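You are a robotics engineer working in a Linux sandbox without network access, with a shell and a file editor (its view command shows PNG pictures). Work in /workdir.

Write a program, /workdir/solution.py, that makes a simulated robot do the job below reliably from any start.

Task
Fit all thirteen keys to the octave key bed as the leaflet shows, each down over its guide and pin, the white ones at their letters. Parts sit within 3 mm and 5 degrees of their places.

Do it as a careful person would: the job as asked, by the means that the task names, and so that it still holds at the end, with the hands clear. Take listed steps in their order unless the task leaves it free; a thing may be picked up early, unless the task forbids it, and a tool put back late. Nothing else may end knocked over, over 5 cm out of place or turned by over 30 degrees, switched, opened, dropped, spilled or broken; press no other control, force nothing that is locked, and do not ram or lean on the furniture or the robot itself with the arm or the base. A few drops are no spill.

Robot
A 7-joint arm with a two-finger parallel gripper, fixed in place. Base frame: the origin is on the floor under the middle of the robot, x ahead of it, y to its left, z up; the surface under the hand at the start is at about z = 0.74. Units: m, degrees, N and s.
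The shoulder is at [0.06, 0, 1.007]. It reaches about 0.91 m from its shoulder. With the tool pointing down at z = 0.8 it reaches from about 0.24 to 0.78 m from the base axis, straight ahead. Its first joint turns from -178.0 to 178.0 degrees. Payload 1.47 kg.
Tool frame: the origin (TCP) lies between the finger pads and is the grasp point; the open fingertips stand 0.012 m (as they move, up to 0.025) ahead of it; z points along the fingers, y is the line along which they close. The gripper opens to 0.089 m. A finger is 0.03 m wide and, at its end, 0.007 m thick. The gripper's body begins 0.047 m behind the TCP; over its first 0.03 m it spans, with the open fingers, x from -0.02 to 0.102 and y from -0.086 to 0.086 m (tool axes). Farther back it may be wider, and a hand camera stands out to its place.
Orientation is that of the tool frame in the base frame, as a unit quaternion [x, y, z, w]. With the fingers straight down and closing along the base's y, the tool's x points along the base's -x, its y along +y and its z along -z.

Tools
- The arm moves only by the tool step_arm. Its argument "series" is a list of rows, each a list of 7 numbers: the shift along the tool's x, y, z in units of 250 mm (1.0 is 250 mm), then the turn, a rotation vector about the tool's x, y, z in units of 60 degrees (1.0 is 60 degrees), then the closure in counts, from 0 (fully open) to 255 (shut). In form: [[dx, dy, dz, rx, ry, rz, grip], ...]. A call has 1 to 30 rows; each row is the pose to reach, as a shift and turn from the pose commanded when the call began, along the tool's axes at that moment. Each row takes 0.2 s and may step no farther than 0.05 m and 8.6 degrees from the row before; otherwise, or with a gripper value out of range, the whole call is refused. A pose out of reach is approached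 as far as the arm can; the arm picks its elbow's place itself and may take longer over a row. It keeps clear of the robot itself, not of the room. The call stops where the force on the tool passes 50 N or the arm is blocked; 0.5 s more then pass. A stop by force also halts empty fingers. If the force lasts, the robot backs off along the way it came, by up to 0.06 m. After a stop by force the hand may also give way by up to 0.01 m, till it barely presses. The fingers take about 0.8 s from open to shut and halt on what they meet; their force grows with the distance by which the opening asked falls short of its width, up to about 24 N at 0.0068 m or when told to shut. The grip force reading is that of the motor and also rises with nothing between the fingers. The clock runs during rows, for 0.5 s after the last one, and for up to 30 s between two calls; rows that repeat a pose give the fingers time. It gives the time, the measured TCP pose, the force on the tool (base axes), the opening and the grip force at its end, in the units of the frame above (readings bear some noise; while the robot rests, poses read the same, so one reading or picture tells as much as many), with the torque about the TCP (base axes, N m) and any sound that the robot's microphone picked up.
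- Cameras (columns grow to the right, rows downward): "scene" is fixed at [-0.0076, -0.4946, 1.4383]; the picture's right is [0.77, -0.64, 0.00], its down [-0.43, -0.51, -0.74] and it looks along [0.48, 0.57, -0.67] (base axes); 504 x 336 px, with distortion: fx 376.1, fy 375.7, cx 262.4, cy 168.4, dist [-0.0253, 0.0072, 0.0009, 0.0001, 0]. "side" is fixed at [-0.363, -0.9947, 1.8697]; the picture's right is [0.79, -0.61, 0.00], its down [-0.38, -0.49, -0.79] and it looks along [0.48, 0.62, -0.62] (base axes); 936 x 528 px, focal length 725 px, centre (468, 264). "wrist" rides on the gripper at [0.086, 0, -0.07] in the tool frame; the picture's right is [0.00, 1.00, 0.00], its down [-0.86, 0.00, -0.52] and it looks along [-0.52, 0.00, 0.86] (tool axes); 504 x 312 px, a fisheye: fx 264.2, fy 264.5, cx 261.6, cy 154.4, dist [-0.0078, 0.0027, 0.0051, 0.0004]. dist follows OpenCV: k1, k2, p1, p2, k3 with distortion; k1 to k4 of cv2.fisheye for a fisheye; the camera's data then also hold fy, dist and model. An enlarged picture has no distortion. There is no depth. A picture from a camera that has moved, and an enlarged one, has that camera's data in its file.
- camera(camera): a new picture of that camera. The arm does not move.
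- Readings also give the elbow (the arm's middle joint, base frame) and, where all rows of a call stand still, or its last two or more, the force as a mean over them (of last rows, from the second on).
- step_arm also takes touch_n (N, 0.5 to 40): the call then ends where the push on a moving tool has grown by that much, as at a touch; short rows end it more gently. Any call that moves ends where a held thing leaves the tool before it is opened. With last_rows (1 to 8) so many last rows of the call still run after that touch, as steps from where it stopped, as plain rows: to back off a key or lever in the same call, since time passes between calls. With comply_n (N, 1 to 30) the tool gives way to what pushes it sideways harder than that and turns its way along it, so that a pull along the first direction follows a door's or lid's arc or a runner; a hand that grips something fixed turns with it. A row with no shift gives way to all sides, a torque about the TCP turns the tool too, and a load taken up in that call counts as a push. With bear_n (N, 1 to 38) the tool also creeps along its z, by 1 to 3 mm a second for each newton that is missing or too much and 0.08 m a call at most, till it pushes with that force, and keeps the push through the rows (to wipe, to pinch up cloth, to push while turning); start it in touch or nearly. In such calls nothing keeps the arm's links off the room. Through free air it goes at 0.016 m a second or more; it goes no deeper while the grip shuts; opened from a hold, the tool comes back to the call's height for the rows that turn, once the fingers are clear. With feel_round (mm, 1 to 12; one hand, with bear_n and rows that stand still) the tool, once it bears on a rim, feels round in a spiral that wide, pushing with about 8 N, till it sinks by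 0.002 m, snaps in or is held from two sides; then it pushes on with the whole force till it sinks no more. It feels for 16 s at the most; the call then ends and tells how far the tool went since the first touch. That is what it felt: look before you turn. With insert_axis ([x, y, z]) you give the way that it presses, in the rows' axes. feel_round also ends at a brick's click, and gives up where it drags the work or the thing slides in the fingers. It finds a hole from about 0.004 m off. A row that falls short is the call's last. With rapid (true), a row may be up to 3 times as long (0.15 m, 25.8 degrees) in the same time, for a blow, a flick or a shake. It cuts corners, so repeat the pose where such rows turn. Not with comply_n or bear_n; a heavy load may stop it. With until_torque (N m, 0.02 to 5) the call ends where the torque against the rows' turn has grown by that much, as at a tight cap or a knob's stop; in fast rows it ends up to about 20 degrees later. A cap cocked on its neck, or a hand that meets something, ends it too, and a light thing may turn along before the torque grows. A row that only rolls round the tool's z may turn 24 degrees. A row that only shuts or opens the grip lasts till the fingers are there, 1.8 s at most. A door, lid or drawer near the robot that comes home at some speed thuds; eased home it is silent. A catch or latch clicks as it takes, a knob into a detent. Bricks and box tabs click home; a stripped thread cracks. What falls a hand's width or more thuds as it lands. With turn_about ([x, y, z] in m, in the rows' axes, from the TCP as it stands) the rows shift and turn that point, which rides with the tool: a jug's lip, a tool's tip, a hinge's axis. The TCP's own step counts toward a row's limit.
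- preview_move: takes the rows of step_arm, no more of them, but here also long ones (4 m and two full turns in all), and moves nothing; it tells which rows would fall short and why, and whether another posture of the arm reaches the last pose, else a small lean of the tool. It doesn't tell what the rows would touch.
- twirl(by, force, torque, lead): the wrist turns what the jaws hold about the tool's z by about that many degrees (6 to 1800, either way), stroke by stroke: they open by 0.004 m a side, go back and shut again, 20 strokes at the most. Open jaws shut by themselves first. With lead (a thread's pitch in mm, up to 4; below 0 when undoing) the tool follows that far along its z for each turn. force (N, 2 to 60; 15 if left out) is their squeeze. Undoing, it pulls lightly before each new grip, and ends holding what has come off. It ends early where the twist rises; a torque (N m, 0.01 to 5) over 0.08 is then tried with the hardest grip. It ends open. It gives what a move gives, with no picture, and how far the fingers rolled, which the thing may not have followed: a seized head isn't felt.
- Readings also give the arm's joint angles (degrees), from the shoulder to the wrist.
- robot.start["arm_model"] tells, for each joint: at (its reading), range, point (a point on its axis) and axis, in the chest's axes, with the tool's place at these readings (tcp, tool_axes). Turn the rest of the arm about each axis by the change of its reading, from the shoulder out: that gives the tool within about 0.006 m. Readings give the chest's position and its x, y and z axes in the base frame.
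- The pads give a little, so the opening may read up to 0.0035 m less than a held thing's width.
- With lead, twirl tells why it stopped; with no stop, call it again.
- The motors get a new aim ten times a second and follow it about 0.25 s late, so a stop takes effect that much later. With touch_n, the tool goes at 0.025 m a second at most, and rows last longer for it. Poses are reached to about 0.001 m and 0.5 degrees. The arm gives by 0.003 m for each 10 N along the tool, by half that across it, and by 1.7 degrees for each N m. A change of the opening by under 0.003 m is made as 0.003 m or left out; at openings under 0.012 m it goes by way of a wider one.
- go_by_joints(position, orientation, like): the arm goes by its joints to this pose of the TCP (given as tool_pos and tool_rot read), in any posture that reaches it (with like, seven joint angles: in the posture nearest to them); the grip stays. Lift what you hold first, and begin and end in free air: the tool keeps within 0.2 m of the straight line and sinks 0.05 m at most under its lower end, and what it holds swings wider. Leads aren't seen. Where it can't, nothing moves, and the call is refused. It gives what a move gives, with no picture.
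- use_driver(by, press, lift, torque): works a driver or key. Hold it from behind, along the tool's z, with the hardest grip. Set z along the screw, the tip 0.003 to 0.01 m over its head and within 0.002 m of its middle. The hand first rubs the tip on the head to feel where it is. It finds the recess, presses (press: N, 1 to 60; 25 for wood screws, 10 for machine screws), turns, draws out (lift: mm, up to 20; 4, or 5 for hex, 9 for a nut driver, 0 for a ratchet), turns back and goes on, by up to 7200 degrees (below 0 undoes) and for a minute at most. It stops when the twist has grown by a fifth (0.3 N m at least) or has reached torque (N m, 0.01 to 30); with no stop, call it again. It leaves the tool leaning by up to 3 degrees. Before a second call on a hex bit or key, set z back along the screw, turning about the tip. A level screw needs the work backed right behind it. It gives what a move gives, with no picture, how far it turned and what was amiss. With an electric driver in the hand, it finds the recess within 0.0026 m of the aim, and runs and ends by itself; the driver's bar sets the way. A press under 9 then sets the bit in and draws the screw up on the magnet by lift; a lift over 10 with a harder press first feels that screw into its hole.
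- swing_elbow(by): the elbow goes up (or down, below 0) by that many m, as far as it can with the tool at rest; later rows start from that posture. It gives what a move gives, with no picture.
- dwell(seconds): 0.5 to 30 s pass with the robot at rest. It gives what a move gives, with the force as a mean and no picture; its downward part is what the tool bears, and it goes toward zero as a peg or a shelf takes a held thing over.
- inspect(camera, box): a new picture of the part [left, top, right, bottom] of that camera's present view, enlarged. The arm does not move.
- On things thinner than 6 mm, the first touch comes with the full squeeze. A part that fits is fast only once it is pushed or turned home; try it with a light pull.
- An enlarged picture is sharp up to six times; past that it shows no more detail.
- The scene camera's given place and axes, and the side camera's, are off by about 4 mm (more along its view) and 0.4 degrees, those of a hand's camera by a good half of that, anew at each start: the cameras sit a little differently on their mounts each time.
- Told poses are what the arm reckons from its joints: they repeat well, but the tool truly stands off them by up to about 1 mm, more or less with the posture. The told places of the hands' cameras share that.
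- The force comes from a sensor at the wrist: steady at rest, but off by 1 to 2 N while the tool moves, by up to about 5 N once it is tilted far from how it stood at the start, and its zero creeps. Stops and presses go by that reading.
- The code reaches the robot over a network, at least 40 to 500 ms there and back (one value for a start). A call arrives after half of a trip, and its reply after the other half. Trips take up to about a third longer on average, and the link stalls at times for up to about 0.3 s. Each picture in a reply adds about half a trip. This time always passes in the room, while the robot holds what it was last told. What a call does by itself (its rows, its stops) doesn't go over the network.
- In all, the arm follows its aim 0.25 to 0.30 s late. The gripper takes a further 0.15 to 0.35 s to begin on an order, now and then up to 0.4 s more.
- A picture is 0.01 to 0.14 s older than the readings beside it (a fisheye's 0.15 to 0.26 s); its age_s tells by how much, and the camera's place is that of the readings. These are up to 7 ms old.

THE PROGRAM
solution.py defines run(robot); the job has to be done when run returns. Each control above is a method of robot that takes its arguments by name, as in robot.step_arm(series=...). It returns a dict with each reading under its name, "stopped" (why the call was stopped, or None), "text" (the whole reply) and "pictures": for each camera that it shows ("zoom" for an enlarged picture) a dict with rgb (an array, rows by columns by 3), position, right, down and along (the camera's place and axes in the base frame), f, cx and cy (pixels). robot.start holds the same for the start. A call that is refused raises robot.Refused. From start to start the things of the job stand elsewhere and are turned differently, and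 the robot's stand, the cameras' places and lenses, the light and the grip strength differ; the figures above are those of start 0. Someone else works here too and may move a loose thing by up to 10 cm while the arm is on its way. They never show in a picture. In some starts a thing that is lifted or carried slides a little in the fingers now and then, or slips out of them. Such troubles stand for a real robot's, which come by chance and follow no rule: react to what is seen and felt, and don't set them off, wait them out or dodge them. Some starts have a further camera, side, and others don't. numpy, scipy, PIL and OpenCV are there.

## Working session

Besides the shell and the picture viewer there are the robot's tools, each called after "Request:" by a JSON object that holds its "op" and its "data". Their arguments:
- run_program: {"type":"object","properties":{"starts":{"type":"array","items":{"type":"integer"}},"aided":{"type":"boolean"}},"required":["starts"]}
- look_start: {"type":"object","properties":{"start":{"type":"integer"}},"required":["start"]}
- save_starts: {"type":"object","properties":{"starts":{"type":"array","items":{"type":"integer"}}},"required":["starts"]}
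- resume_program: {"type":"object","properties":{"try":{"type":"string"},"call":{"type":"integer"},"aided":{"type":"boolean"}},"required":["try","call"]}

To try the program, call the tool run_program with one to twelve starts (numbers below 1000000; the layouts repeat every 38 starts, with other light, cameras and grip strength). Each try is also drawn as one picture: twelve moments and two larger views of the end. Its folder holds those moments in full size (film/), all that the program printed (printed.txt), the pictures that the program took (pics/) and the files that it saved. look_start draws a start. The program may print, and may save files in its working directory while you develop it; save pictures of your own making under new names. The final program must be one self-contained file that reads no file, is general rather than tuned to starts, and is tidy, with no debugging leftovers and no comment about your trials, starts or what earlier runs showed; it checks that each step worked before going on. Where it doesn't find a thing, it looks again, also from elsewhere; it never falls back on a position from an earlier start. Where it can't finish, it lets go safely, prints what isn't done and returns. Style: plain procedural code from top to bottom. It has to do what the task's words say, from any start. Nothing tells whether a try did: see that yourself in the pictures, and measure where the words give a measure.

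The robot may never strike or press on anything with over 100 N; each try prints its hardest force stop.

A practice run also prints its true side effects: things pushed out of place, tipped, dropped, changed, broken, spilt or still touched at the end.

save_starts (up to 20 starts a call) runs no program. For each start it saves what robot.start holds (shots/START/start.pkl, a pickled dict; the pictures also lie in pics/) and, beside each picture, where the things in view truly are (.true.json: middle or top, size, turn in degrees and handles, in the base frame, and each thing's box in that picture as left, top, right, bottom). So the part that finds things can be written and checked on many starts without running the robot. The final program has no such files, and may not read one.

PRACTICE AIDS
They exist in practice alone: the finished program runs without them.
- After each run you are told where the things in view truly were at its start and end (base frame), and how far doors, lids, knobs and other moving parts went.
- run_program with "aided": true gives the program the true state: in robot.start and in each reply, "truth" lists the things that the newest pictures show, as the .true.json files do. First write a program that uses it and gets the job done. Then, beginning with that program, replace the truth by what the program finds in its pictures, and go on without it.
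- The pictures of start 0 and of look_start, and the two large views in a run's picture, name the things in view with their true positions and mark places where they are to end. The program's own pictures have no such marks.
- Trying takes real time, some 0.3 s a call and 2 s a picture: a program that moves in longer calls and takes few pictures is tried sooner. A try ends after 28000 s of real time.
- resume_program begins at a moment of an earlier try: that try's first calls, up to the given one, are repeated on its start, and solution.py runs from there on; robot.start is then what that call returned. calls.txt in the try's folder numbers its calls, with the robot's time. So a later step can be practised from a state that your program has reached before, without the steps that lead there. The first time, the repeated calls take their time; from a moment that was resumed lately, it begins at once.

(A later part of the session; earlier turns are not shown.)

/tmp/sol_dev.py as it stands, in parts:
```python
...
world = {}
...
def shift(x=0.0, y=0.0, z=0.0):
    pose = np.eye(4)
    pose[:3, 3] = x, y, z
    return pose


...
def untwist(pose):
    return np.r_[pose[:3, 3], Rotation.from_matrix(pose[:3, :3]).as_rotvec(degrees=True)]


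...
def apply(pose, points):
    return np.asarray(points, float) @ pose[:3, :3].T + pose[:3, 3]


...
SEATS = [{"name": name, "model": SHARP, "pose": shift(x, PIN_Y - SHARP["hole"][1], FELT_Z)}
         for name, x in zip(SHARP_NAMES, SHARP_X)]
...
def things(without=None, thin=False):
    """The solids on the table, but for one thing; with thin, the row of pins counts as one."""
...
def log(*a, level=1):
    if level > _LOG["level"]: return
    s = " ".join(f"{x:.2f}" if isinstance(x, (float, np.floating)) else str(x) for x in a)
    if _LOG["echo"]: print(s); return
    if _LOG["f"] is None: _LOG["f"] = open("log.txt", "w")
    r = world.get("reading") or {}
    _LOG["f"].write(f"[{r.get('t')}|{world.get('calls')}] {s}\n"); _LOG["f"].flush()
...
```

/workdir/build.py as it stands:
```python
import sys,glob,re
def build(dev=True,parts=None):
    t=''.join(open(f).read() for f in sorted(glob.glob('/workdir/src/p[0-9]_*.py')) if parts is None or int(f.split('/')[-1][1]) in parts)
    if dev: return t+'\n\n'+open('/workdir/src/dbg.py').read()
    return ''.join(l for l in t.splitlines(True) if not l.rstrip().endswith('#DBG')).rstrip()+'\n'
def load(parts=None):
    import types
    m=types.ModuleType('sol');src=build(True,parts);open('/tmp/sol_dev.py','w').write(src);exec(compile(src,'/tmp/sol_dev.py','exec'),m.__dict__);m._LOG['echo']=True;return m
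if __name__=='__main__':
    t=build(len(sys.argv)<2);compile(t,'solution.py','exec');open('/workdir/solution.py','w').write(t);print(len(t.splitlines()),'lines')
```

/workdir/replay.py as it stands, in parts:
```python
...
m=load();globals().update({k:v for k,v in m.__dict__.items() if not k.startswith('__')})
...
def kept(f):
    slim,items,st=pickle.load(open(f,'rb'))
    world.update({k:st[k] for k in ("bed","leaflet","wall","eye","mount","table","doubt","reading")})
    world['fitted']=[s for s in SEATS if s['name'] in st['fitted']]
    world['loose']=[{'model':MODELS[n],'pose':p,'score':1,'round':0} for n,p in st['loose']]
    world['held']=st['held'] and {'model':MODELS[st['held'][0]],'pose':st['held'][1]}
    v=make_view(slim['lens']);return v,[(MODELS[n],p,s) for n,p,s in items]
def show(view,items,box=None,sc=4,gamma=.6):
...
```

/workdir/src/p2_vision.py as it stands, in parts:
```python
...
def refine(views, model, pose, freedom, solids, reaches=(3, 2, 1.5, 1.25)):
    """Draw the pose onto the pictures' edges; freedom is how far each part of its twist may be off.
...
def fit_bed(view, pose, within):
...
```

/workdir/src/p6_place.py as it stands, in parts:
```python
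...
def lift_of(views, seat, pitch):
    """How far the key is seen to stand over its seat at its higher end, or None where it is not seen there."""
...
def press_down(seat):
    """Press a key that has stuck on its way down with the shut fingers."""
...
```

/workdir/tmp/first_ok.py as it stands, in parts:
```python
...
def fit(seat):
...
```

```bash
cd /workdir && cat src/p6_place.py src/p7_run.py src/dbg.py; cat /tmp/s.py; cat replay.py exp.py lg.sh sm.sh kp.sh; cat /tmp/e1.py
```

```text
# ---------------------------------------------------------------- fitting a key to the bed

HOVER_Z = FELT_Z + SHARP_HEIGHT + 7
PIN_SEARCH = np.vstack([ring(0, 0, 0, 0.9, 6), ring(0, 0, 0, 1.7, 10)])[:, :2]


def over_seat(job):
    """The tool's pose for the key's underside at the job's height, with its head and tail set aside."""
    model, (across, along) = job["seat"]["model"], job["tail"]
    angle = np.degrees((job["head"] - across) / (model["hole"][1] - model["pocket"][1]))
    aside = (shift(across, along, job["height"] - FELT_Z) @ shift(*model["hole"]) @ turn("z", angle)
             @ shift(*-model["hole"]))
    return job["bed"] @ job["seat"]["pose"] @ aside @ inv(world["held"]["pose"])


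def hole_and_pocket(job, tool):
    """How far the held key's pin hole and guide pocket stand beside their places, and their heights."""
    model = job["seat"]["model"]
    points = np.array([model["hole"], model["pocket"]])
    return apply(inv(job["bed"] @ job["seat"]["pose"]) @ tool @ world["held"]["pose"], points) - points + (0, 0, FELT_Z)


def wrench(job):
    """Force and torque on the tool in the bed's axes, less what they were in free air."""
    axes, reading = job["bed"][:3, :3].T, world["reading"]
    return np.r_[axes @ reading.get("mean force", reading["contact_force"]), axes @ reading["ft_torque"]] - job["zero"]


def move_key(job, touch=None, **changes):
    """Bring the key gently to a new height or offset; returns whether it got there without a touch."""
    job.update(changes)
    arrived = straight(over_seat(job), 2.5, 3, **({"touch_n": touch} if touch else {}))
    log("   key", job["height"], np.array(job["tail"], float), job["head"], "is", hole_and_pocket(job, tool_now()).ravel(), "W", wrench(job), "" if arrived else "TOUCH")  #DBG
    return arrived


def look_at_seat(job):
    """One picture for both the key in the hand and the bed under it; returns the two fits' scores."""
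    view = look_at_hand()
    key_seen = look_in_hand(view, things())
    hole = hole_seen(view, job["seat"]["model"], view["tool"] @ world["held"]["pose"])
    log("hole", hole)  #DBG
    solids = joined([view["held"], things(BED)])
    bed, _ = search(view, BED, job["bed"], level_twists(2, 2, 0, 0.4, 110), 0.4, solids)
    bed, bed_seen, count = refine(view, BED, bed, (1.5, 1.5, 0.3, 0.05, 0.05, 0.15), solids, (3, 2, 1.5, 1.25))
    log("bed from here", bed_seen, count, untwist(inv(world["bed"]) @ bed), "aim", untwist(inv(world["aim"]) @ view["tool"]))  #DBG
    keep("seat", view, [(world["held"]["model"], view["tool"] @ world["held"]["pose"], things()), (BED, bed, solids)])  #DBG
    if count > 45 and bed_seen > 0.5:
        job["bed"] = bed
    job["seen"] = hole_and_pocket(job, view["tool"])
    world["aim"] = between(world["aim"], view["tool"], 0.6)
    return key_seen > 0.55 and hole > 0.4, bed_seen > 0.5 or count <= 45


def release_height(job):
    """How low the key's underside can go before the opened fingers would meet its neighbours."""
    points, solids = hand_points(opening_now() + 4), things()
    points = points[points[:, 2] > 14]
    for height in np.arange(FELT_Z + 0.7, GUIDE_Z, 0.5):
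        if gap(apply(over_seat(job | {"height": height}), points), solids).min() > 1.0:
            return height
    return GUIDE_Z


def line_up(job, height):
    """Come down to a height over the pin, and nudge the key until it stands as it should."""
    move_key(job, 3, height=height)
    for _ in range(3):
        hole, pocket = hole_and_pocket(job, tool_now())
        if max(norm(hole[:2] - job["tail"]), abs(pocket[0] - job["head"])) < 0.75:
            return
        world["aim"] = between(world["aim"], tool_now(), 0.4)
        move_key(job)


def rests_on_top(job):
    """Whether the key is borne up by more than friction at its sides explains."""
    force = wrench(job)[:3]
    return force[2] - 0.5 * norm(force[:2]) > 0.45


def tail_bears(job):
    """Whether it is the tail that rests on something, rather than the head."""
    _, push, _, torque, _, _ = wrench(job)
    return torque - 0.037 * push > (-0.04 if job["height"] > PIN_Z - 4.5 else 0.09)


def feel_round(job, tails, heads):
    """While the key rests on the tip of its pin or on an edge, try the next offset; returns whether it came free."""
    push = wrench(job)[:2]
    while rests_on_top(job):
        if not (tails and heads):
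            return False
        if tail_bears(job):
            tails.sort(key=lambda tail: 3 * norm(tail) + norm(tail - job["tail"]) - np.clip(push @ tail, -1, 1))
            move_key(job, tail=tails.pop(0))
        else:
            move_key(job, head=heads.pop(0))
    job["tail"] = job["tail"] + np.clip(0.2 * wrench(job)[:2], -0.6, 0.6)
    return True


def lower_key(job):
    """Lower the key step by step over its pin, past its neighbour and over its guide; returns whether it went in."""
    beside = job["seat"]["model"]["white"] not in (None, 0)
    job.update(tail=np.zeros(2), head=0.8 * beside)
    line_up(job, PIN_Z + 5.5)
    job["zero"] = job["zero"] + wrench(job)
    tails, heads = list(PIN_SEARCH), [1.5, 2.2, 0.0] * beside + [0.8, -0.8, 1.5, -1.5]
    for height in np.arange(PIN_Z + 2.6, GUIDE_Z - 3, -2.2):
        if beside and height < GUIDE_Z + 2.5 < job["height"]:
            job["head"], heads = -0.1, [-0.8, 0.7, -1.5, 1.4]
        move_key(job, height=height)
        if not feel_round(job, tails, heads):
            return False
    move_key(job, 4, height=release_height(job))
    look_at_seat(job)
    log("before letting go", job["seen"].ravel())  #DBG
    return job["seen"][0, 2] < PIN_Z - 7 and job["seen"][1, 2] < GUIDE_Z - 2


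def hover(job, height):
    """Hold the key at a height over its seat, and see that it sits well in the fingers and the bed is there."""
    job.update(height=height)
    straight(over_seat(job), 10, 2)
    key_seen, bed_seen = look_at_seat(job)
    if not key_seen or not grip_suits_bed():
        raise Trouble("the key sits badly in the fingers")
    if not bed_seen:
        world["bed_lost"] = True
        raise Trouble("the bed is not where it was")


def seat_key(seat):
    """Put the held key into its seat and let go of it."""
    job = {"seat": seat, "bed": world["bed"], "height": CARRY_Z, "head": 0.0, "tail": np.zeros(2), "zero": np.zeros(6)}
    travel(over_seat(job))
    hover(job, CARRY_Z)
    for _ in range(3):
        hover(job, HOVER_Z)
        if lower_key(job):
            break
    else:
        rise(CARRY_Z - job["height"])
        raise Trouble("the key does not go into its seat")
    world["held"] = None
    move_fingers(opening_now() + 4.5)
    rise(55)
    world["fitted"].append(seat)


def lift_of(views, seat, pitch):
    """How far the key is seen to stand over its seat at its higher end, or None where it is not seen there."""
    model, pose = seat["model"], world["bed"] @ seat["pose"]
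    fits = [refine(views, model, pose @ shift(z=lift), (0.8, 0.8, 3, pitch, 1, 0.7), things(seat), (5, 4, 3, 2, 1.5, 1.25))
            for lift in (0, 7)]
    fitted, support, count = fits[fits[1][1] > fits[0][1] + 0.08]
    log("seated", seat["name"], [round(fit[1], 2) for fit in fits], count, untwist(inv(pose) @ fitted))  #DBG
    return apply(inv(pose) @ fitted, [model["hole"], model["pocket"]])[:, 2].max() if support > 0.55 else None


def press_down(seat):
    """Press a key that has stuck on its way down with the shut fingers."""
    model = seat["model"]
    pose = world["bed"] @ seat["pose"] @ grip_pose(model, 0 if model is SHARP else -48, 0)[0]
    log("NOTE press", seat["name"])  #DBG
    set_opening(0)
    travel(shift(z=40) @ pose)
    straight(shift(z=-2) @ pose, 8, touch_n=8)
    rise(55)


def unseat(seat):
    world["fitted"] = [other for other in world["fitted"] if other is not seat]
    world["lost"] = {"model": seat["model"], "pose": world["bed"] @ seat["pose"], "fell": True}
    raise Trouble(f"the key {seat['name']} is not down in its seat")


def check_seat(seat):
    """See that the key under the hand is down in its seat."""
    model = seat["model"]
    for pressed in (False, True):
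        view = close_look(apply(world["bed"] @ seat["pose"], model["corners"] * (2.5, 1.15, 1)))
        keep("seated", view, [(model, world["bed"] @ seat["pose"], things(seat))])  #DBG
        lift = lift_of(view, seat, 0.05)
        if lift is not None and lift < 3 + pressed:
            return
        if lift is None or pressed:
            unseat(seat)
        press_down(seat)


def check_all():
    """Look at the whole row from two sides, and see that every key is down in its seat."""
    set_opening(FULL_OPENING)
    views = []
    for roll in (24, -24):
        if look_from(world["bed"][:3, 3] + (0, 0, 30), 290, 0, 20, roll):
            view = close_look(apply(world["bed"], BED["corners"]))
            bed, support = fit_bed(view, world["bed"], 5)
            log("bed at the end", support, untwist(inv(world["bed"]) @ bed))  #DBG
            if support < 0.5:
                world["bed_lost"] = True
                raise Trouble("the bed is not where it was")
            view["camera"] = world["bed"] @ inv(bed) @ view["camera"]
            keep("final", view, [(seat["model"], world["bed"] @ seat["pose"], things(seat)) for seat in SEATS])  #DBG
            views.append(view)
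    for seat in SEATS:
        lift = lift_of(views, seat, 2)
        if lift is None:
            unseat(seat)
        if lift > 2.5:
            press_down(seat)
            check_seat(seat)


# ---------------------------------------------------------------- the job

def next_key(model):
    """The loose key of this kind that is easiest to take; one that has fallen over comes first."""
    keys = [key for key in world["loose"] if key["model"] is model]
    if not keys:
        world["lost"] = {"model": model, "pose": world["bed"]}
        raise Trouble("the key was not found")
    return min(keys, key=lambda key: (plan_grip(key, 30) or (40,))[0] - 10 * key["score"] + 99 * is_upright(key["pose"]))


def next_step():
    """Do what is due next; returns whether the job is done."""
    waiting = [seat for seat in SEATS if not is_fitted(seat)]
    if world["bed_lost"]:
        refind_bed()
    elif world["held"]:
        lay_down()
    elif world["lost"]:
        lost, world["lost"] = world["lost"], None
        look_for(lost)
    elif not waiting:
        check_all()
        return True
    else:
        log("=====", waiting[0]["name"])  #DBG
        key = next_key(waiting[0]["model"])
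        if not plan_grip(key):
            push_free(key)
            return False
        take(key)
        if grip_suits_bed():
            seat_key(waiting[0])
            check_seat(waiting[0])
    return False


def fit_keys():
    """Go on step by step, for as long as keys keep going in."""
    most, steps, reason = 0, 0, "the key did not come to lie so that it could be fitted"
    while steps < 45:
        try:
            if next_step():
                return
        except Trouble as trouble:
            log("TROUBLE", trouble)  #DBG
            reason, steps = trouble, steps + 1
        most, steps = max(most, len(world["fitted"])), 0 if len(world["fitted"]) > most else steps + 1
    raise Trouble(reason)


def let_go():
    """Set down what is still held and lift the hand clear."""
    for _ in range(3):
        try:
            if world["held"]:
                lay_down()
            rise(40)
            return
        except Trouble as trouble:
            print("while letting go:", trouble)


def run(robot):
    start = robot.start
    world.update(robot=robot, reading=start, arm=start["arm_model"], lens=start["pictures"]["wrist"], closure=0,
                 eye=np.eye(4), mounts=[], doubt=5.0, table=740.0, headroom=275.0, bed=None, bed_lost=False,
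                 leaflet=None, wall=None, loose=[], fitted=[], held=None, lost=None, ground=[], odd=[], avoid=[], round=0)
    world["aim"] = tool_now()
    hand_view(world["lens"])
    try:
        rise(max(0.0, 1120 - tool_now()[2, 3]))
        locate_bed()
        locate_leaflet_and_wall()
        calibrate()
        survey(at_least=4)
        fit_keys()
    except Trouble as trouble:
        print("Stopped:", trouble)
        print("Not fitted:", ", ".join(seat["name"] for seat in SEATS if not is_fitted(seat)) or "none, but not checked")
        let_go()
import os, pickle, time
_LOG = {"f": None, "level": 2, "n": 0, "t0": time.time(), "echo": False, "keys": {'ft_torque', 'gripper_force', 'tool_pos', 'opening', "joints allow a turn about the tool's z of", 'contact_force', 'stopped', 'chest axes', 'text', 'elbow', 'pictures', 't', 'joint angles', 'tool_rot', 'chest position', 'mean force', 'truth'} | {f"stopped in row {i}" for i in range(31)}}
np.set_printoptions(precision=2, suppress=True, linewidth=200, legacy="1.25")
def log(*a, level=1):
    if level > _LOG["level"]: return
    s = " ".join(f"{x:.2f}" if isinstance(x, (float, np.floating)) else str(x) for x in a)
    if _LOG["echo"]: print(s); return
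    if _LOG["f"] is None: _LOG["f"] = open("log.txt", "w")
    r = world.get("reading") or {}
    _LOG["f"].write(f"[{r.get('t')}|{world.get('calls')}] {s}\n"); _LOG["f"].flush()
def overlay(view, items, sc=1.5):
    im = cv2.resize(np.uint8(255*(view["rgb"][:, :, ::-1]/255)**.8), None, fx=sc, fy=sc, interpolation=cv2.INTER_CUBIC)
    for model, pose, solids in items:
        _, spots, normal, mo = seen_edges(view, model, pose, solids)
        if not len(spots): continue
        u = max(1, .38 * pixels_per_mm(mo)); off, w = nearest_edges(view, spots, normal, 1.25 * u); off /= u
        for p, ok in zip((spots + .5) * sc - .5, (abs(off) < .75) & (w > .15)):
            cv2.circle(im, (int(p[0] * 16), int(p[1] * 16)), 14, (0, 255, 0) if ok else (255, 0, 255), -1, cv2.LINE_AA, 4)
    return im
def keep(name, view, items=()):
    _LOG["n"] += 1
    os.makedirs("dbg", exist_ok=True)
    base = f"dbg/{_LOG['n']:03d}_{name.replace(' ', '_')}"
    cv2.imwrite(base + ".jpg", overlay(view, items))
    slim = {k: v for k, v in view.items() if k not in ("rgb", "log", "smooth", "slopes")}
    state = {k: world.get(k) for k in ("bed", "leaflet", "wall", "eye", "mount", "table", "doubt")}
    state["ground"] = world["ground"]
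    state["fitted"] = [s["name"] for s in world["fitted"]]
    state["loose"] = [(k["model"]["name"], k["pose"]) for k in world["loose"]]
    state["held"] = world["held"] and (world["held"]["model"]["name"], world["held"]["pose"])
    state["reading"] = {k: v for k, v in world["reading"].items() if k != "pictures"}
    pickle.dump((slim, [(m.get("name", "bed"), p, s) for m, p, s in items], state), open(base + ".pkl", "wb"))
    log("kept", base)

def restore(path):
    _, _, st = pickle.load(open(path, "rb"))
    models = {x["name"]: x for x in WHITES + [SHARP]}
    world.update({k: st[k] for k in ("bed", "leaflet", "wall", "eye", "mount", "table", "doubt")})
    world["mounts"] = [untwist(st["mount"])] * 30
    world["fitted"] = [s for s in SEATS if s["name"] in st["fitted"]]
    world["loose"] = [{"model": models[n], "pose": p, "score": .9, "round": 0} for n, p in st["loose"]]
    world["ground"] = st.get("ground") or [k["pose"][:2, 3] for k in world["loose"]]
    world["round"] = 1
from replay import *
_LOG=m._LOG;_LOG['level']=0
R={}
for f in sorted(glob.glob('runs/021_*/dbg/*_seated.pkl')):
    v,items=kept(f);model,pose,_=items[0]
    seat=[s for s in SEATS if np.allclose(world['bed']@s['pose'],pose)][0]
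    l=lift_of(v,seat,0.05)
    R.setdefault('sharp' if model is SHARP else seat['name'],[]).append(-99 if l is None else round(l,1))
for k,v in R.items(): print(k,sorted(v))
"""Load kept views of a run: views(run) -> list of (name, view, items, state); sets world."""
import sys,glob,os,json,pickle; sys.path.insert(0,'/workdir')
from build import load
m=load();globals().update({k:v for k,v in m.__dict__.items() if not k.startswith('__')})
MODELS={x['name']:x for x in WHITES+[SHARP]};MODELS['bed']=BED
def kept(f):
    slim,items,st=pickle.load(open(f,'rb'))
    world.update({k:st[k] for k in ("bed","leaflet","wall","eye","mount","table","doubt","reading")})
    world['fitted']=[s for s in SEATS if s['name'] in st['fitted']]
    world['loose']=[{'model':MODELS[n],'pose':p,'score':1,'round':0} for n,p in st['loose']]
    world['held']=st['held'] and {'model':MODELS[st['held'][0]],'pose':st['held'][1]}
    v=make_view(slim['lens']);return v,[(MODELS[n],p,s) for n,p,s in items]
def show(view,items,box=None,sc=4,gamma=.6):
    im=np.uint8(255*(view['rgb'][:,:,::-1]/255)**gamma)
    x0,y0,x1,y1=box or (0,0,im.shape[1],im.shape[0])
    im=cv2.resize(im[y0:y1,x0:x1],None,fx=sc,fy=sc,interpolation=cv2.INTER_CUBIC)
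    for (model,pose,solids),c in zip(items,[(0,255,0),(255,0,255),(0,255,255)]*9):
        _,sp,_,_=seen_edges(view,model,pose,solids)
        for p in (sp-(x0,y0)+.5)*sc-.5: cv2.circle(im,(int(p[0]*16),int(p[1]*16)),20,c,-1,cv2.LINE_AA,4)
    return im
import sys,glob
from build import build
open('solution.py','w').write(build()+'\n\n'+'''
def begin(robot):
    start = robot.start
    lens = start["pictures"].get("wrist") or robot.camera(camera="wrist")["pictures"]["wrist"]
    world.update(robot=robot, reading=start, lens=lens, closure=0, eye=np.eye(4), doubt=5.0,
                 table=740.0, bed=None, leaflet=None, wall=None, loose=[], fitted=[], held=None, lost=None,
                 ground=[], round=0, mounts=[], headroom=0.0, avoid=[], odd=[], bed_lost=False)
    world["arm"] = start.get("arm_model") or pickle.load(open("/workdir/shots/0/start.pkl", "rb"))["arm_model"]
    world["aim"] = tool_now()
    world["mount"] = inv(tool_now()) @ told_pose(world["lens"])
'''+open(sys.argv[1]).read())
#!/bin/bash
# lg.sh RUN [pattern-to-keep]: compact log
grep -v -e '] follow.*op [0-9.]* $' -e '] bar' -e '] kept' -e ']   miss' -e '] travel' -e 'leaflet fit' -e 'calibration view' /workdir/runs/$1/log.txt | sed 's/np.float64//g; s/  */ /g; s/\[ /[/g' | cut -c1-${2:-200}
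#!/bin/bash
# sm.sh RUN...: summary of runs
for r in "$@"; do for d in /workdir/runs/$r*; do echo "## $(basename $d) $(tail -1 $d/log.txt | cut -d']' -f1)"; grep -E "TROUBLE|TEXT|lay down at|touch on|look_from|NOTE" $d/log.txt | sed 's/np.float64//g; s/  */ /g; s/\[ /[/g' | cut -c1-${W:-150} | head -${N:-14}; done; done
#!/bin/bash
# kp.sh RUN 'call|call' : kept file stems
grep -h "kept" /workdir/runs/$1/log.txt | grep -E "\|($2)\]" | awk -v r=$1 '{print "runs/"r"/"$3}'
def run(robot):
    begin(robot)
    r = "014_start4" if abs(robot.start["t"] - 410.1) < 3 else "014_start8"
    import glob
    f = {"014_start4": "/workdir/runs/014_start4/dbg/051_confirm.pkl", "014_start8": "/workdir/runs/014_start8/dbg/054_confirm.pkl"}[r]
    restore(f)
    key = [k for k in world["loose"] if k["model"] is WHITES[2]][0]
    forget(key)
    world["lost"] = {"model": WHITES[2], "pose": tool_now(), "fell": True}
    for _ in range(14):
        try:
            next_step()
        except Trouble as t:
            log("TROUBLE", t)
        if len(world["fitted"]) > 7: break
```

```bash
cd /workdir && cat > /tmp/s2.py <<'E'
from replay import *
_LOG=m._LOG;_LOG['level']=0
for f in sorted(glob.glob('runs/021_*/dbg/*_seated.pkl')):
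    v,items=kept(f);model,pose,_=items[0]
    seat=[s for s in SEATS if np.allclose(world['bed']@s['pose'],pose)][0]
    if seat['name'] not in('high C',): continue
    out=[]
    for reaches in ((2,1.5,1.25),(3,2,1.5,1.25),(5,4,3,2,1.5,1.25)):
      for lift in (0,3,7):
        p,s,c=refine(v,model,pose@shift(z=lift),(0.8,0.8,3,0.05,1,0.7),things(seat),reaches)
        t=untwist(inv(pose)@p)
        out.append(f"{s:.2f}/{t[0]:+.1f},{t[1]:+.1f},{t[2]:+.1f}")
      out.append('|')
    print(f[5:30],c,' '.join(out))
E
python3 - < /tmp/s2.py
```

```text
021_start1/dbg/085_seated 76 1.00/-0.3,-1.3,-0.3 1.00/-0.3,-1.3,-0.3 0.62/+0.1,-0.0,+6.3 | 1.00/-0.3,-1.3,-0.4 1.00/-0.3,-1.3,-0.3 0.63/-0.3,-2.4,+0.5 | 1.00/-0.3,-1.3,-0.3 1.00/-0.3,-1.3,-0.3 0.62/-0.9,+0.9,+7.3 |
021_start12/dbg/095_seate 79 1.00/+0.2,-0.8,+0.5 1.00/+0.2,-0.8,+0.6 0.66/+0.2,-2.6,+1.2 | 1.00/+0.2,-0.8,+0.5 1.00/+0.2,-0.8,+0.6 0.65/+0.2,-2.5,+1.1 | 1.00/+0.2,-0.8,+0.5 1.00/+0.2,-0.8,+0.6 1.00/+0.2,-0.8,+0.7 |
021_start16/dbg/084_seate 76 1.00/+0.1,-0.5,+0.1 1.00/+0.1,-0.4,+0.2 0.61/-0.4,+0.3,+6.4 | 1.00/+0.1,-0.5,+0.1 1.00/+0.1,-0.4,+0.2 0.61/-0.4,+0.3,+6.4 | 1.00/+0.1,-0.5,+0.1 1.00/+0.1,-0.5,+0.2 0.61/-0.4,+1.1,+6.3 |
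021_start2/dbg/087_seated 78 1.00/+0.1,-0.6,+0.5 1.00/+0.1,-0.6,+0.5 0.71/+0.1,-2.7,+1.5 | 1.00/+0.1,-0.6,+0.5 1.00/+0.1,-0.6,+0.5 0.72/+0.1,-2.7,+1.5 | 1.00/+0.1,-0.6,+0.5 1.00/+0.1,-0.6,+0.5 0.72/+0.1,-2.7,+1.4 |
021_start22/dbg/092_seate 76 0.80/-0.1,+2.3,+4.2 0.70/-0.1,+0.5,+4.9 0.63/-0.2,-0.6,+5.3 | 0.80/-0.1,+2.3,+4.2 0.80/-0.1,+2.4,+4.3 0.63/-0.2,-0.6,+5.3 | 0.80/-0.1,+2.3,+4.2 0.80/-0.1,+2.4,+4.3 0.68/-0.1,+0.3,+5.0 |
021_start22/dbg/093_seate 58 0.93/-0.2,+2.2,+4.5 0.93/-0.2,+2.2,+4.6 0.78/-0.2,-0.1,+5.3 | 0.93/-0.2,+2.2,+4.5 0.93/-0.2,+2.2,+4.6 0.78/-0.2,-0.1,+5.3 | 0.93/-0.2,+2.2,+4.5 0.93/-0.2,+2.2,+4.6 0.93/-0.2,+2.3,+4.7 |
021_start3/dbg/087_seated 74 0.99/-0.0,-0.1,+0.3 0.99/-0.0,-0.1,+0.4 0.64/-0.4,-0.3,+5.5 | 0.99/-0.0,-0.1,+0.3 0.99/-0.0,-0.1,+0.4 0.64/-0.4,-0.3,+5.5 | 0.86/-0.3,+2.5,+4.4 0.85/-0.3,+2.5,+4.5 0.64/-0.4,-0.3,+5.5 |
021_start3/dbg/088_seated 68 1.00/-0.0,-0.1,+0.1 1.00/-0.0,-0.1,+0.2 0.78/-0.4,+0.0,+5.3 | 1.00/-0.0,-0.1,+0.1 0.87/-0.5,+2.6,+4.5 0.75/-0.4,+0.0,+5.3 | 0.87/-0.5,+2.5,+4.4 0.85/-0.5,+2.7,+4.5 0.85/-0.5,+2.7,+4.6 |
021_start37/dbg/087_seate 76 1.00/+0.4,-0.1,+0.4 0.63/+0.0,+0.9,+6.5 0.62/-0.0,-0.2,+6.8 | 1.00/+0.4,-0.1,+0.3 0.74/-0.0,+3.0,+5.4 0.62/-0.0,+0.5,+6.7 | 0.83/+0.0,+3.1,+5.2 0.86/+0.0,+3.2,+5.4 0.62/-0.0,+0.7,+6.7 |
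021_start37/dbg/088_seate 53 1.00/+0.4,-0.0,+0.5 0.81/-0.1,+0.5,+7.8 0.81/-0.1,+0.4,+8.0 | 1.00/+0.4,-0.0,+0.5 0.83/-0.1,+3.3,+7.0 0.81/-0.1,+0.4,+8.0 | 1.00/+0.4,-0.1,+0.5 0.81/-0.1,+3.4,+7.1 0.79/-0.1,+0.3,+8.0 |
```

```bash
cd /workdir && cat > /tmp/s3.py <<'E'
from replay import *
_LOG=m._LOG;_LOG['level']=0
ims=[]
for f in ['runs/021_start22/dbg/092_seated.pkl','runs/021_start3/dbg/087_seated.pkl']:
    v,items=kept(f);model,pose,_=items[0]
    seat=[s for s in SEATS if np.allclose(world['bed']@s['pose'],pose)][0]
    print(v['rgb'].shape)
    im=show(v,[(model,pose,things(seat))],None,1.5)
    ims.append(cv2.resize(im,(int(im.shape[1]*900/im.shape[0]),900)))
    p,s,c=refine(v,model,pose,(0.8,0.8,0.3,0.05,0.3,0.7),things(seat),(2,1.5,1.25));print(s,c,untwist(inv(pose)@p))
cv2.imwrite('/tmp/a.png',np.hstack(ims))
E
python3 - < /tmp/s3.py; grep -A25 "===== high C" runs/021_start22/log.txt | tail -3 | cut -c1-200;  ./lg.sh 021_start22 | tail -32
```

```text
(504, 504, 3)
1.0 76 [ 0.34 -0.47 -0.13  0.    0.02 -0.09]
(504, 504, 3)
0.9864864864864865 74 [-0.07 -0.23  0.11  0.   -0.01 -0.11]
[836.7|445] follow 6 {} miss [-0.33  0.36 -0.67  0.13  0.09  0.04] q [6.1, -12.1, -6.2, 154.3, -1.9, 37.7, -4.4] F [0.0, 0.1, -0.2] [-0.02, 0.03, 0.01] op 0.02 
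[836.7|446] in hand high C 0.94 54 [ 0.01 -0.09  0.01 -0.01  0.01  0.  ] free 0.94 [-0.01  0.28  0.13 -0.14  0.01 -0.01]
[836.7|446] hole 0.50
[856.1|456] key 31.70 [-0.12 -0.95] -0.10 is [-0.22 -1.13 31.82 -0. -1.13 31.91] W [1.05 0.22 0.33 0.04 -0.06 0.02] 
[857.8|457] key 29.50 [0.09 -0.9 ] -0.10 is [-0.2 -0.93 29.62 0.02 -0.93 29.71] W [0.27 -0.02 0.36 0.05 -0.03 0.01] 
[857.8|458] in hand high C 0.93 54 [0.06 0.06 0.01 0. 0.01 -0.08] free 0.93 [-0.07 0.19 0.45 0.38 0.01 0.06]
[857.8|458] hole 0.50
[857.8|458] bed from here 0.00 0 [0. 0. 0. 0. -0. 0.] aim [-0.18 0.25 -0.08 0.08 -0.07 -0.06]
[857.8|458] before letting go [0.65 -0.78 29.29 0.44 -0.78 29.43]
[862.3|461] seated high C [0.96, 0.68] 76 [-0.13 1.88 4.68 1.93 -0.04 0.11]
[862.3|461] NOTE press high C
[869.1|465] seated high C [0.93, 0.93] 58 [-0.19 2.1 4.93 1.17 0.13 0.05]
[869.1|465] TROUBLE the key high C is not down in its seat
[877.8|469] posture [2.9 -42.7 44.3 159. -23.7 51.1 77.1] [50.85 -29.54 0. 155.74 -51.06 69.17 99.35] [48.2, -30.0, 2.3, 156.0, -50.2, 67.9, 98.7] dev 13.69 [0.05 -0.34 -0.14 0.15 -0.12 -0.03] None
[885.3|472] posture [38.6 -74.5 -66.6 150.6 -38.5 58.1 9.6] [-37.49 -27.64 0. 150.03 42.92 61.25 -54.92] [-36.8, -27.7, -0.7, 150.0, 42.4, 60.9, -54.3] dev 74.92 [0.27 0.41 -0.07 -0.05 -0.14 0.2 ] Non
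[890.5|475] posture [-32.2 -9. 31.4 121.4 5.2 66.2 -4.1] [1.01 -7.62 0. 121.45 0.09 65.98 0.08] [0.8, -7.6, 0.1, 121.5, 0.1, 65.9, 0.1] dev 2.79 [0.28 0.27 0.45 0.08 0.13 0.16] None
[893.4|477] fallen 33 [0.96, 0.96, 0.96, 0.9, 0.9, 0.75, 0.74, 0.74, 0.66, 0.66, 0.49, 0.46] turned [0.96, 0.66, 0.74, 0.0, 0.0, 0.0, 0.0, 0.0]
[893.4|477] NOTE look round high C 4 0.96 [444.18 6.95 759.33 -0.2 -0.17 -84.24]
[901.1|478] posture [7.7 -32.7 28.6 151.9 -26.6 52.1 41.8] [39.43 -28. 0. 150.12 -42.64 61.13 54.65] [37.6, -28.0, 1.7, 150.3, -42.0, 60.5, 54.1] dev 5.39 [-0.13 -0.15 0.03 0. -0.01 -0.04] None
[904.5|480] bed at the end 0.91 [-0.03 0.43 0.13 -0.06 0.01 -0.01]
[907.7|481] posture [47.1 -44. -57.7 150.2 -11.4 44. -7.1] [-13.74 -23.1 0. 148.09 38.14 52.97 -45.21] [-13.3, -23.2, -0.5, 148.2, 38.3, 52.9, -45.5] dev 34.55 [-0.14 -0.01 -0.34 0.16 0.09 0.03] None
[910.9|483] bed at the end 0.89 [0.04 -0.04 -0.14 -0.02 0.04 0.02]
[910.9|483] seated C sharp [0.86, 0.54] 159 [-0.52 -0.08 -0.12 -0.01 0.86 0.01]
[910.9|483] seated D sharp [0.83, 0.69] 160 [0.29 0.34 -0.12 0. 0.15 -0.21]
[910.9|483] seated F sharp [0.82, 0.82] 157 [-0.72 0.18 -0.02 0.44 0.39 0.15]
[910.9|483] seated G sharp [0.82, 0.81] 157 [0.26 -0.36 0.02 0.42 -0.55 -0.18]
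[910.9|483] seated A sharp [0.82, 0.6] 157 [-0.16 -0.17 -0.01 0.34 -0.68 -0.23]
[910.9|483] seated low C [0.93, 0.56] 257 [0.17 -0.34 0.4 -0.03 -0.27 -0.24]
[910.9|483] seated D [0.92, 0.92] 221 [-0.2 -0.54 0.41 0.07 -0.19 0.24]
[910.9|483] seated E [0.94, 0.86] 215 [0.12 -0.56 0.21 0.01 -0.5 0.28]
[910.9|483] seated F [0.95, 0.85] 214 [0.01 -0.47 0.22 -0.03 0.11 -0.07]
[910.9|483] seated G [0.93, 0.92] 216 [-0.04 -0.48 0.51 0.06 -0.22 0.2 ]
[910.9|483] seated A [0.95, 0.95] 212 [-0.59 -0.62 0.49 0.03 0.49 0.04]
[910.9|483] seated B [0.97, 0.87] 216 [-0.38 -0.55 0.21 -0.07 0.7 0.03]
[910.9|483] seated high C [0.95, 0.49] 256 [-0.31 -0.45 0.21 -0.02 0.24 -0.06]
```

View /tmp/a.png

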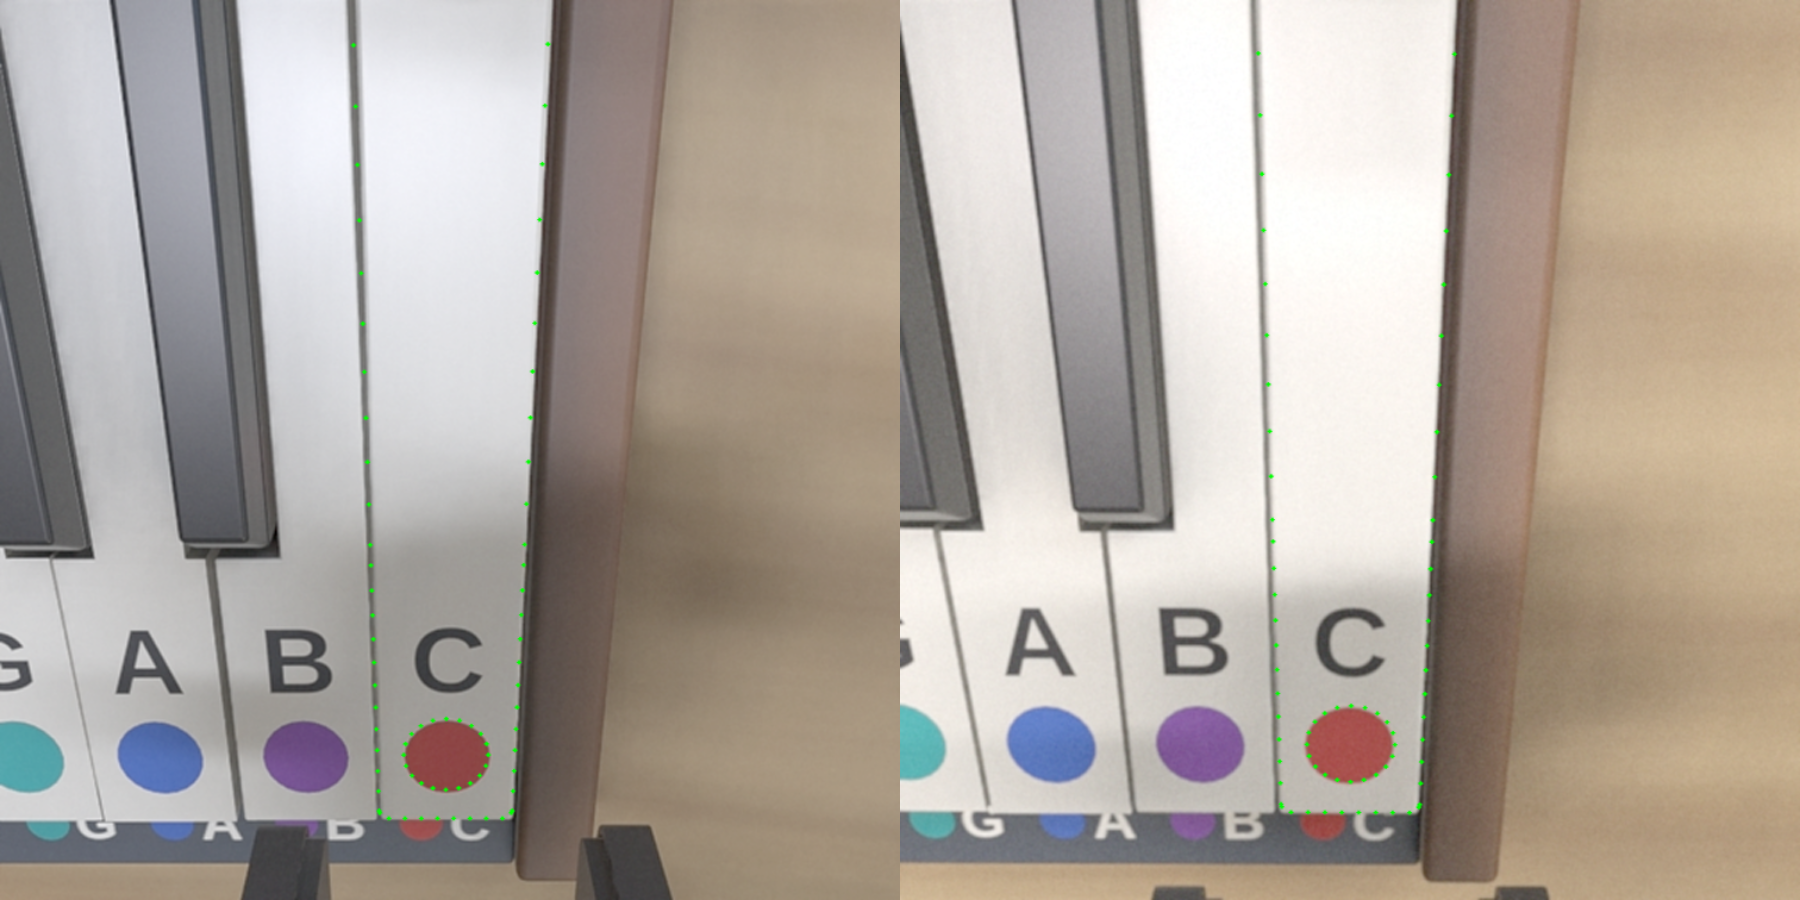

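```bash
cd /workdir && python3 - <<'E'
import re
p='src/p6_place.py';t=open(p).read()
old=t[t.index('def lift_of('):t.index('def press_down(')]
new='''def lift_of(views, seat, pitch):
    """How far the key is seen to stand over its seat at its higher end, or None where it is not seen there."""
    model, pose, solids = seat["model"], world["bed"] @ seat["pose"], things(seat)
    fits = [refine(views, model, pose, (0.8, 0.8, 0.3, 0.05, 0.3, 0.7), solids)]
    fits += [refine(views, model, pose @ shift(z=lift), (0.8, 0.8, 3, pitch, 1, 0.7), solids, (5, 4, 3, 2, 1.5, 1.25))
             for lift in (0, 7)]
    fitted, support, _ = fits[int(np.argmax([fit[1] - 0.07 * rank for rank, fit in enumerate(fits)]))]
    log("seated", seat["name"], [round(fit[1], 2) for fit in fits], untwist(inv(pose) @ fitted))  #DBG
    return apply(inv(pose) @ fitted, [model["hole"], model["pocket"]])[:, 2].max() if support > 0.55 else None


'''
t=t.replace(old,new);open(p,'w').write(t)
E
python3 - < /tmp/s.py
cat > /tmp/s4.py <<'E'
# sensitivity: pretend the bed is lower by d => key appears lifted by d
from replay import *
_LOG=m._LOG;_LOG['level']=0
for d in (0,2,3,4,6,9):
  out=[]
  for r in ('021_start1','021_start22','021_start3'):
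    fs=sorted(glob.glob(f'runs/{r}/dbg/*_final.pkl'))[-2:]
    vs=[]
    for f in fs:
        v,items=kept(f);bed,s=fit_bed(v,world['bed'],5);v['camera']=world['bed']@inv(bed)@v['camera'];vs.append(v)
    world['bed']=shift(z=-d)@world['bed']
    out.append([(lambda l:None if l is None else round(l,1))(lift_of(vs,s,2)) for s in SEATS])
  print(d,*out,sep='\n   ')
E
python3 - < /tmp/s4.py
```

```text
sharp [-1.3, -1.1, -1.1, -1.0, -0.9, -0.9, -0.9, -0.9, -0.8, -0.8, -0.8, -0.8, -0.7, -0.6, -0.4, -0.4, -0.4, -0.4, -0.4, -0.4, -0.4, -0.4, -0.4, -0.4, -0.4, -0.4, -0.3, -0.3, -0.3, -0.3, -0.3, -0.3, -0.3, -0.3, -0.3, -0.3, -0.2, -0.2, -0.1, -0.1]
low C [0.0, 0.2, 0.2, 0.2, 0.2, 0.4, 0.4, 0.4]
D [0.2, 0.2, 0.2, 0.2, 0.2, 0.2, 0.3, 0.4]
E [-0.1, -0.0, 0.0, 0.1, 0.1, 0.1, 0.2, 0.2]
F [0.0, -0.0, 0.1, 0.1, 0.1, 0.1, 0.1, 0.2]
G [0.2, 0.2, 0.2, 0.3, 0.3, 0.3, 0.4, 0.4, 1.3]
A [0.1, 0.1, 0.2, 0.3, 0.4, 0.4, 0.5, 1.4]
B [-0.1, 0.0, 0.0, 0.0, 0.1, 0.1, 0.2, 0.2]
high C [-0.1, -0.1, 0.0, 0.0, 0.0, 0.1, 0.1, 0.2, 0.2, 0.2]
0
   [-0.2, -0.2, -0.1, 0.0, 0.5, 0.4, 0.5, 0.3, 0.3, 0.5, 0.6, 0.2, 0.3]
   [-0.1, -0.1, -0.0, 0.0, -0.1, 0.4, 0.4, 0.2, 0.2, 0.4, 0.4, 0.2, 0.2]
   [-0.2, -0.4, -0.3, -0.2, -0.3, 0.6, 0.5, 0.3, 0.2, 0.7, 0.7, 0.2, 0.3]
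2
   [1.5, 1.4, 1.5, 1.5, 1.2, 2.1, 2.1, 2.0, 2.0, 2.1, 2.1, 1.8, 2.1]
   [1.6, 1.7, 2.3, 1.7, 1.5, 2.2, 2.2, 2.0, 2.0, 2.2, 2.2, 1.9, 2.0]
   [1.2, 1.1, 1.3, 1.5, 1.3, 2.2, 2.9, 2.0, 1.9, 3.1, 3.3, 1.7, 2.1]
3
   [2.8, 2.9, 1.9, 3.4, 3.6, 2.7, 3.7, 3.3, 2.8, 2.9, 3.8, 2.4, 3.4]
   [2.9, 2.5, 3.3, 3.3, 2.9, 3.1, 3.0, 3.2, 2.9, 3.0, 3.0, 3.3, 3.2]
   [2.7, 2.6, 3.0, 2.3, 1.9, 4.4, 3.9, 3.4, 3.3, 4.1, 4.3, 3.8, 3.4]
4
   [3.8, 3.9, 4.2, 4.4, 4.7, 4.9, 4.7, 4.3, 4.3, 4.8, 4.8, 4.7, 4.4]
   [3.9, 3.9, 4.3, 4.3, 3.9, 5.1, 4.5, 4.2, 4.3, 4.6, 4.5, 4.3, 4.3]
   [3.7, 3.6, 4.0, 4.0, 4.1, 5.4, 4.9, 4.4, 4.3, 5.2, 5.3, 4.8, 4.4]
6
   [6.0, 5.9, 6.2, 6.4, 6.7, 6.9, 6.7, 6.3, 6.3, 6.8, 6.8, 6.7, 6.4]
   [5.9, 5.9, 6.3, 6.3, 5.9, 6.8, 6.5, 6.3, 6.3, 6.6, 6.5, 6.3, 6.2]
   [5.7, 5.6, 6.0, 6.0, 6.0, 6.7, 6.9, 6.4, 6.9, 7.1, 7.2, 6.8, 6.4]
9
   [9.0, 8.9, 9.2, 9.4, 9.7, 9.9, 9.7, 9.3, 9.3, 9.8, 9.8, 9.7, 9.4]
   [0.7, 8.9, 9.3, 9.3, 9.0, 9.4, 9.5, 9.3, 9.3, 9.6, 9.5, 9.3, 9.2]
   [8.9, 8.5, 9.0, 9.1, 0.6, 10.4, 10.0, 9.5, 10.7, 10.1, 10.3, 9.8, 9.4]
```

```bash
cd /workdir && ./sm.sh 021_start9; ls runs/021_start9/dbg | tail -40 | grep pkl | tr '\n' ' '; cat truths.py; tail -20 runs/021_start9/printed.txt; ls runs; ./sm.sh 021_start2 014_start9
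```

```text
## 021_start9 [856.8|492
[210.2|122] lay down at 0 [516.52 310.58 739.21 -0. -0. -100.77]
[283.6|162] lay down at 0 [216.52 690.58 739.21 0. 0. -12.77]
[390.6|228] TROUBLE the key slipped out of the fingers
[401.6|237] NOTE look round D 4 0.91 [193.93 542.26 739.37 -0.02 -0.64 -4.95]
[461.0|267] TROUBLE the key is not where it was
[694.7|412] TROUBLE the fingers did not close on the key
[704.6|417] TROUBLE the key is not where it was
[712.4|422] TROUBLE the key is not where it was
[720.1|427] TROUBLE the key is not where it was
[727.9|432] TROUBLE the key is not where it was
[735.6|437] TROUBLE the key is not where it was
[754.6|448] TROUBLE the fingers did not close on the key
[758.3|451] TROUBLE no way to grip the key
[775.1|460] NOTE look round high C 4 0.53 [185.45 795.44 805.89 -16.03 -87.2 -117.96]
100_keys.pkl 101_fallen.pkl 102_fallen.pkl 103_fallen.pkl 104_fallen.pkl 105_fallen.pkl 106_fallen.pkl 107_fallen.pkl 108_fallen.pkl 109_keys.pkl 110_keys.pkl 111_keys.pkl 112_fallen.pkl 113_fallen.pkl 114_fallen.pkl 115_fallen.pkl 116_fallen.pkl 117_fallen.pkl 118_fallen.pkl 119_fallen.pkl import pickle, json, numpy as np
def truth(s):
    d=pickle.load(open(f'/workdir/shots/{s}/start.pkl','rb'))
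    th={}
    for c in d['pictures']:
        for x in json.load(open(f'/workdir/shots/{s}/pics/000_{c}.true.json'))['things']:
            th[(x['name'],tuple(x['centre']))]=x
    return d,list(th.values())
  File "<frozen runpy>", line 88, in _run_code
  File "solution.py", line 1949, in run
    fit_keys()
    ~~~~~~~~^^
  File "solution.py", line 1915, in fit_keys
    if next_step():
       ~~~~~~~~~^^
  File "solution.py", line 1901, in next_step
    push_free(key)
    ~~~~~~~~~^^^^^
  File "solution.py", line 1644, in push_free
    plan = plan_push(key)
  File "solution.py", line 1630, in plan_push
    middle = (face.min(0) + face.max(0)) / 2
              ~~~~~~~~^^^
    return umr_minimum(a, axis, None, out, keepdims, initial, where)
ValueError: zero-size array to reduction operation minimum which has no identity
002_start1
004_start5
005_start5
006_start5
007_start5
008_start22
008_start31
008_start35
008_start5
009_start5
010_start5
011_start5
012_start5
013_start0
013_start2
013_start31
013_start6
014_start1
014_start3
014_start4
014_start7
014_start8
014_start9
015_start4
016_start8
017_start8
018_start4
019_start4
020_start8
021_start1
021_start12
021_start16
021_start2
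021_start22
021_start3
021_start37
021_start9
## 021_start2 [707.6|427
[627.1|383] TROUBLE the bed is not where it was
[646.2|388] lay down at 0 [309.4 287.93 738.93 0. 0. 49.1 ]
## 021_start22 [910.9|483
[156.6|75] TROUBLE the key slipped out of the fingers
[172.9|85] NOTE look round sharp 4 0.83 [513.84 -150.79 739.22 -0.58 -1.13 -86.79]
[343.5|178] TROUBLE the key sits badly in the fingers
[343.5|178] lay down at 0 [370.05 -129.52 739.42 0. 0. 112.33]
[381.4|194] TROUBLE the key sits badly in the fingers
[381.4|194] lay down at 0 [370.05 -129.52 739.42 0. 0. 112.33]
[513.0|263] TROUBLE the fingers did not close on the key
[862.3|461] NOTE press high C
[869.1|465] TROUBLE the key high C is not down in its seat
[893.4|477] NOTE look round high C 4 0.96 [444.18 6.95 759.33 -0.2 -0.17 -84.24]
## 014_start9 [262.2|149
[134.6|71] TROUBLE D sharp the key sits badly in the fingers
[134.6|71] lay down at [496.84 310.55 738.87 0. 0. -54.59]
[149.2|77] TROUBLE D sharp something lies where the key was to be laid
[149.2|77] lay down at [476.84 290.55 738.87 0. 0. -55.12]
[155.3|82] TROUBLE D sharp something lies where the key was to be laid
[155.3|82] lay down at [476.84 290.55 738.87 0. 0. -55.12]
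[223.2|122] TROUBLE F sharp the key sits badly in the fingers
[223.2|122] lay down at [496.84 310.55 738.87 0. 0. -54.59]
[238.4|128] TROUBLE F sharp something lies where the key was to be laid
[238.4|128] lay down at [496.84 310.55 738.87 0. 0. -54.59]
[243.8|133] TROUBLE F sharp something lies where the key was to be laid
[243.8|133] lay down at [476.84 290.55 738.87 0. 0. -55.12]
[250.3|138] TROUBLE F sharp something lies where the key was to be laid
[250.3|138] lay down at [476.84 290.55 738.87 0. 0. -55.12]
```

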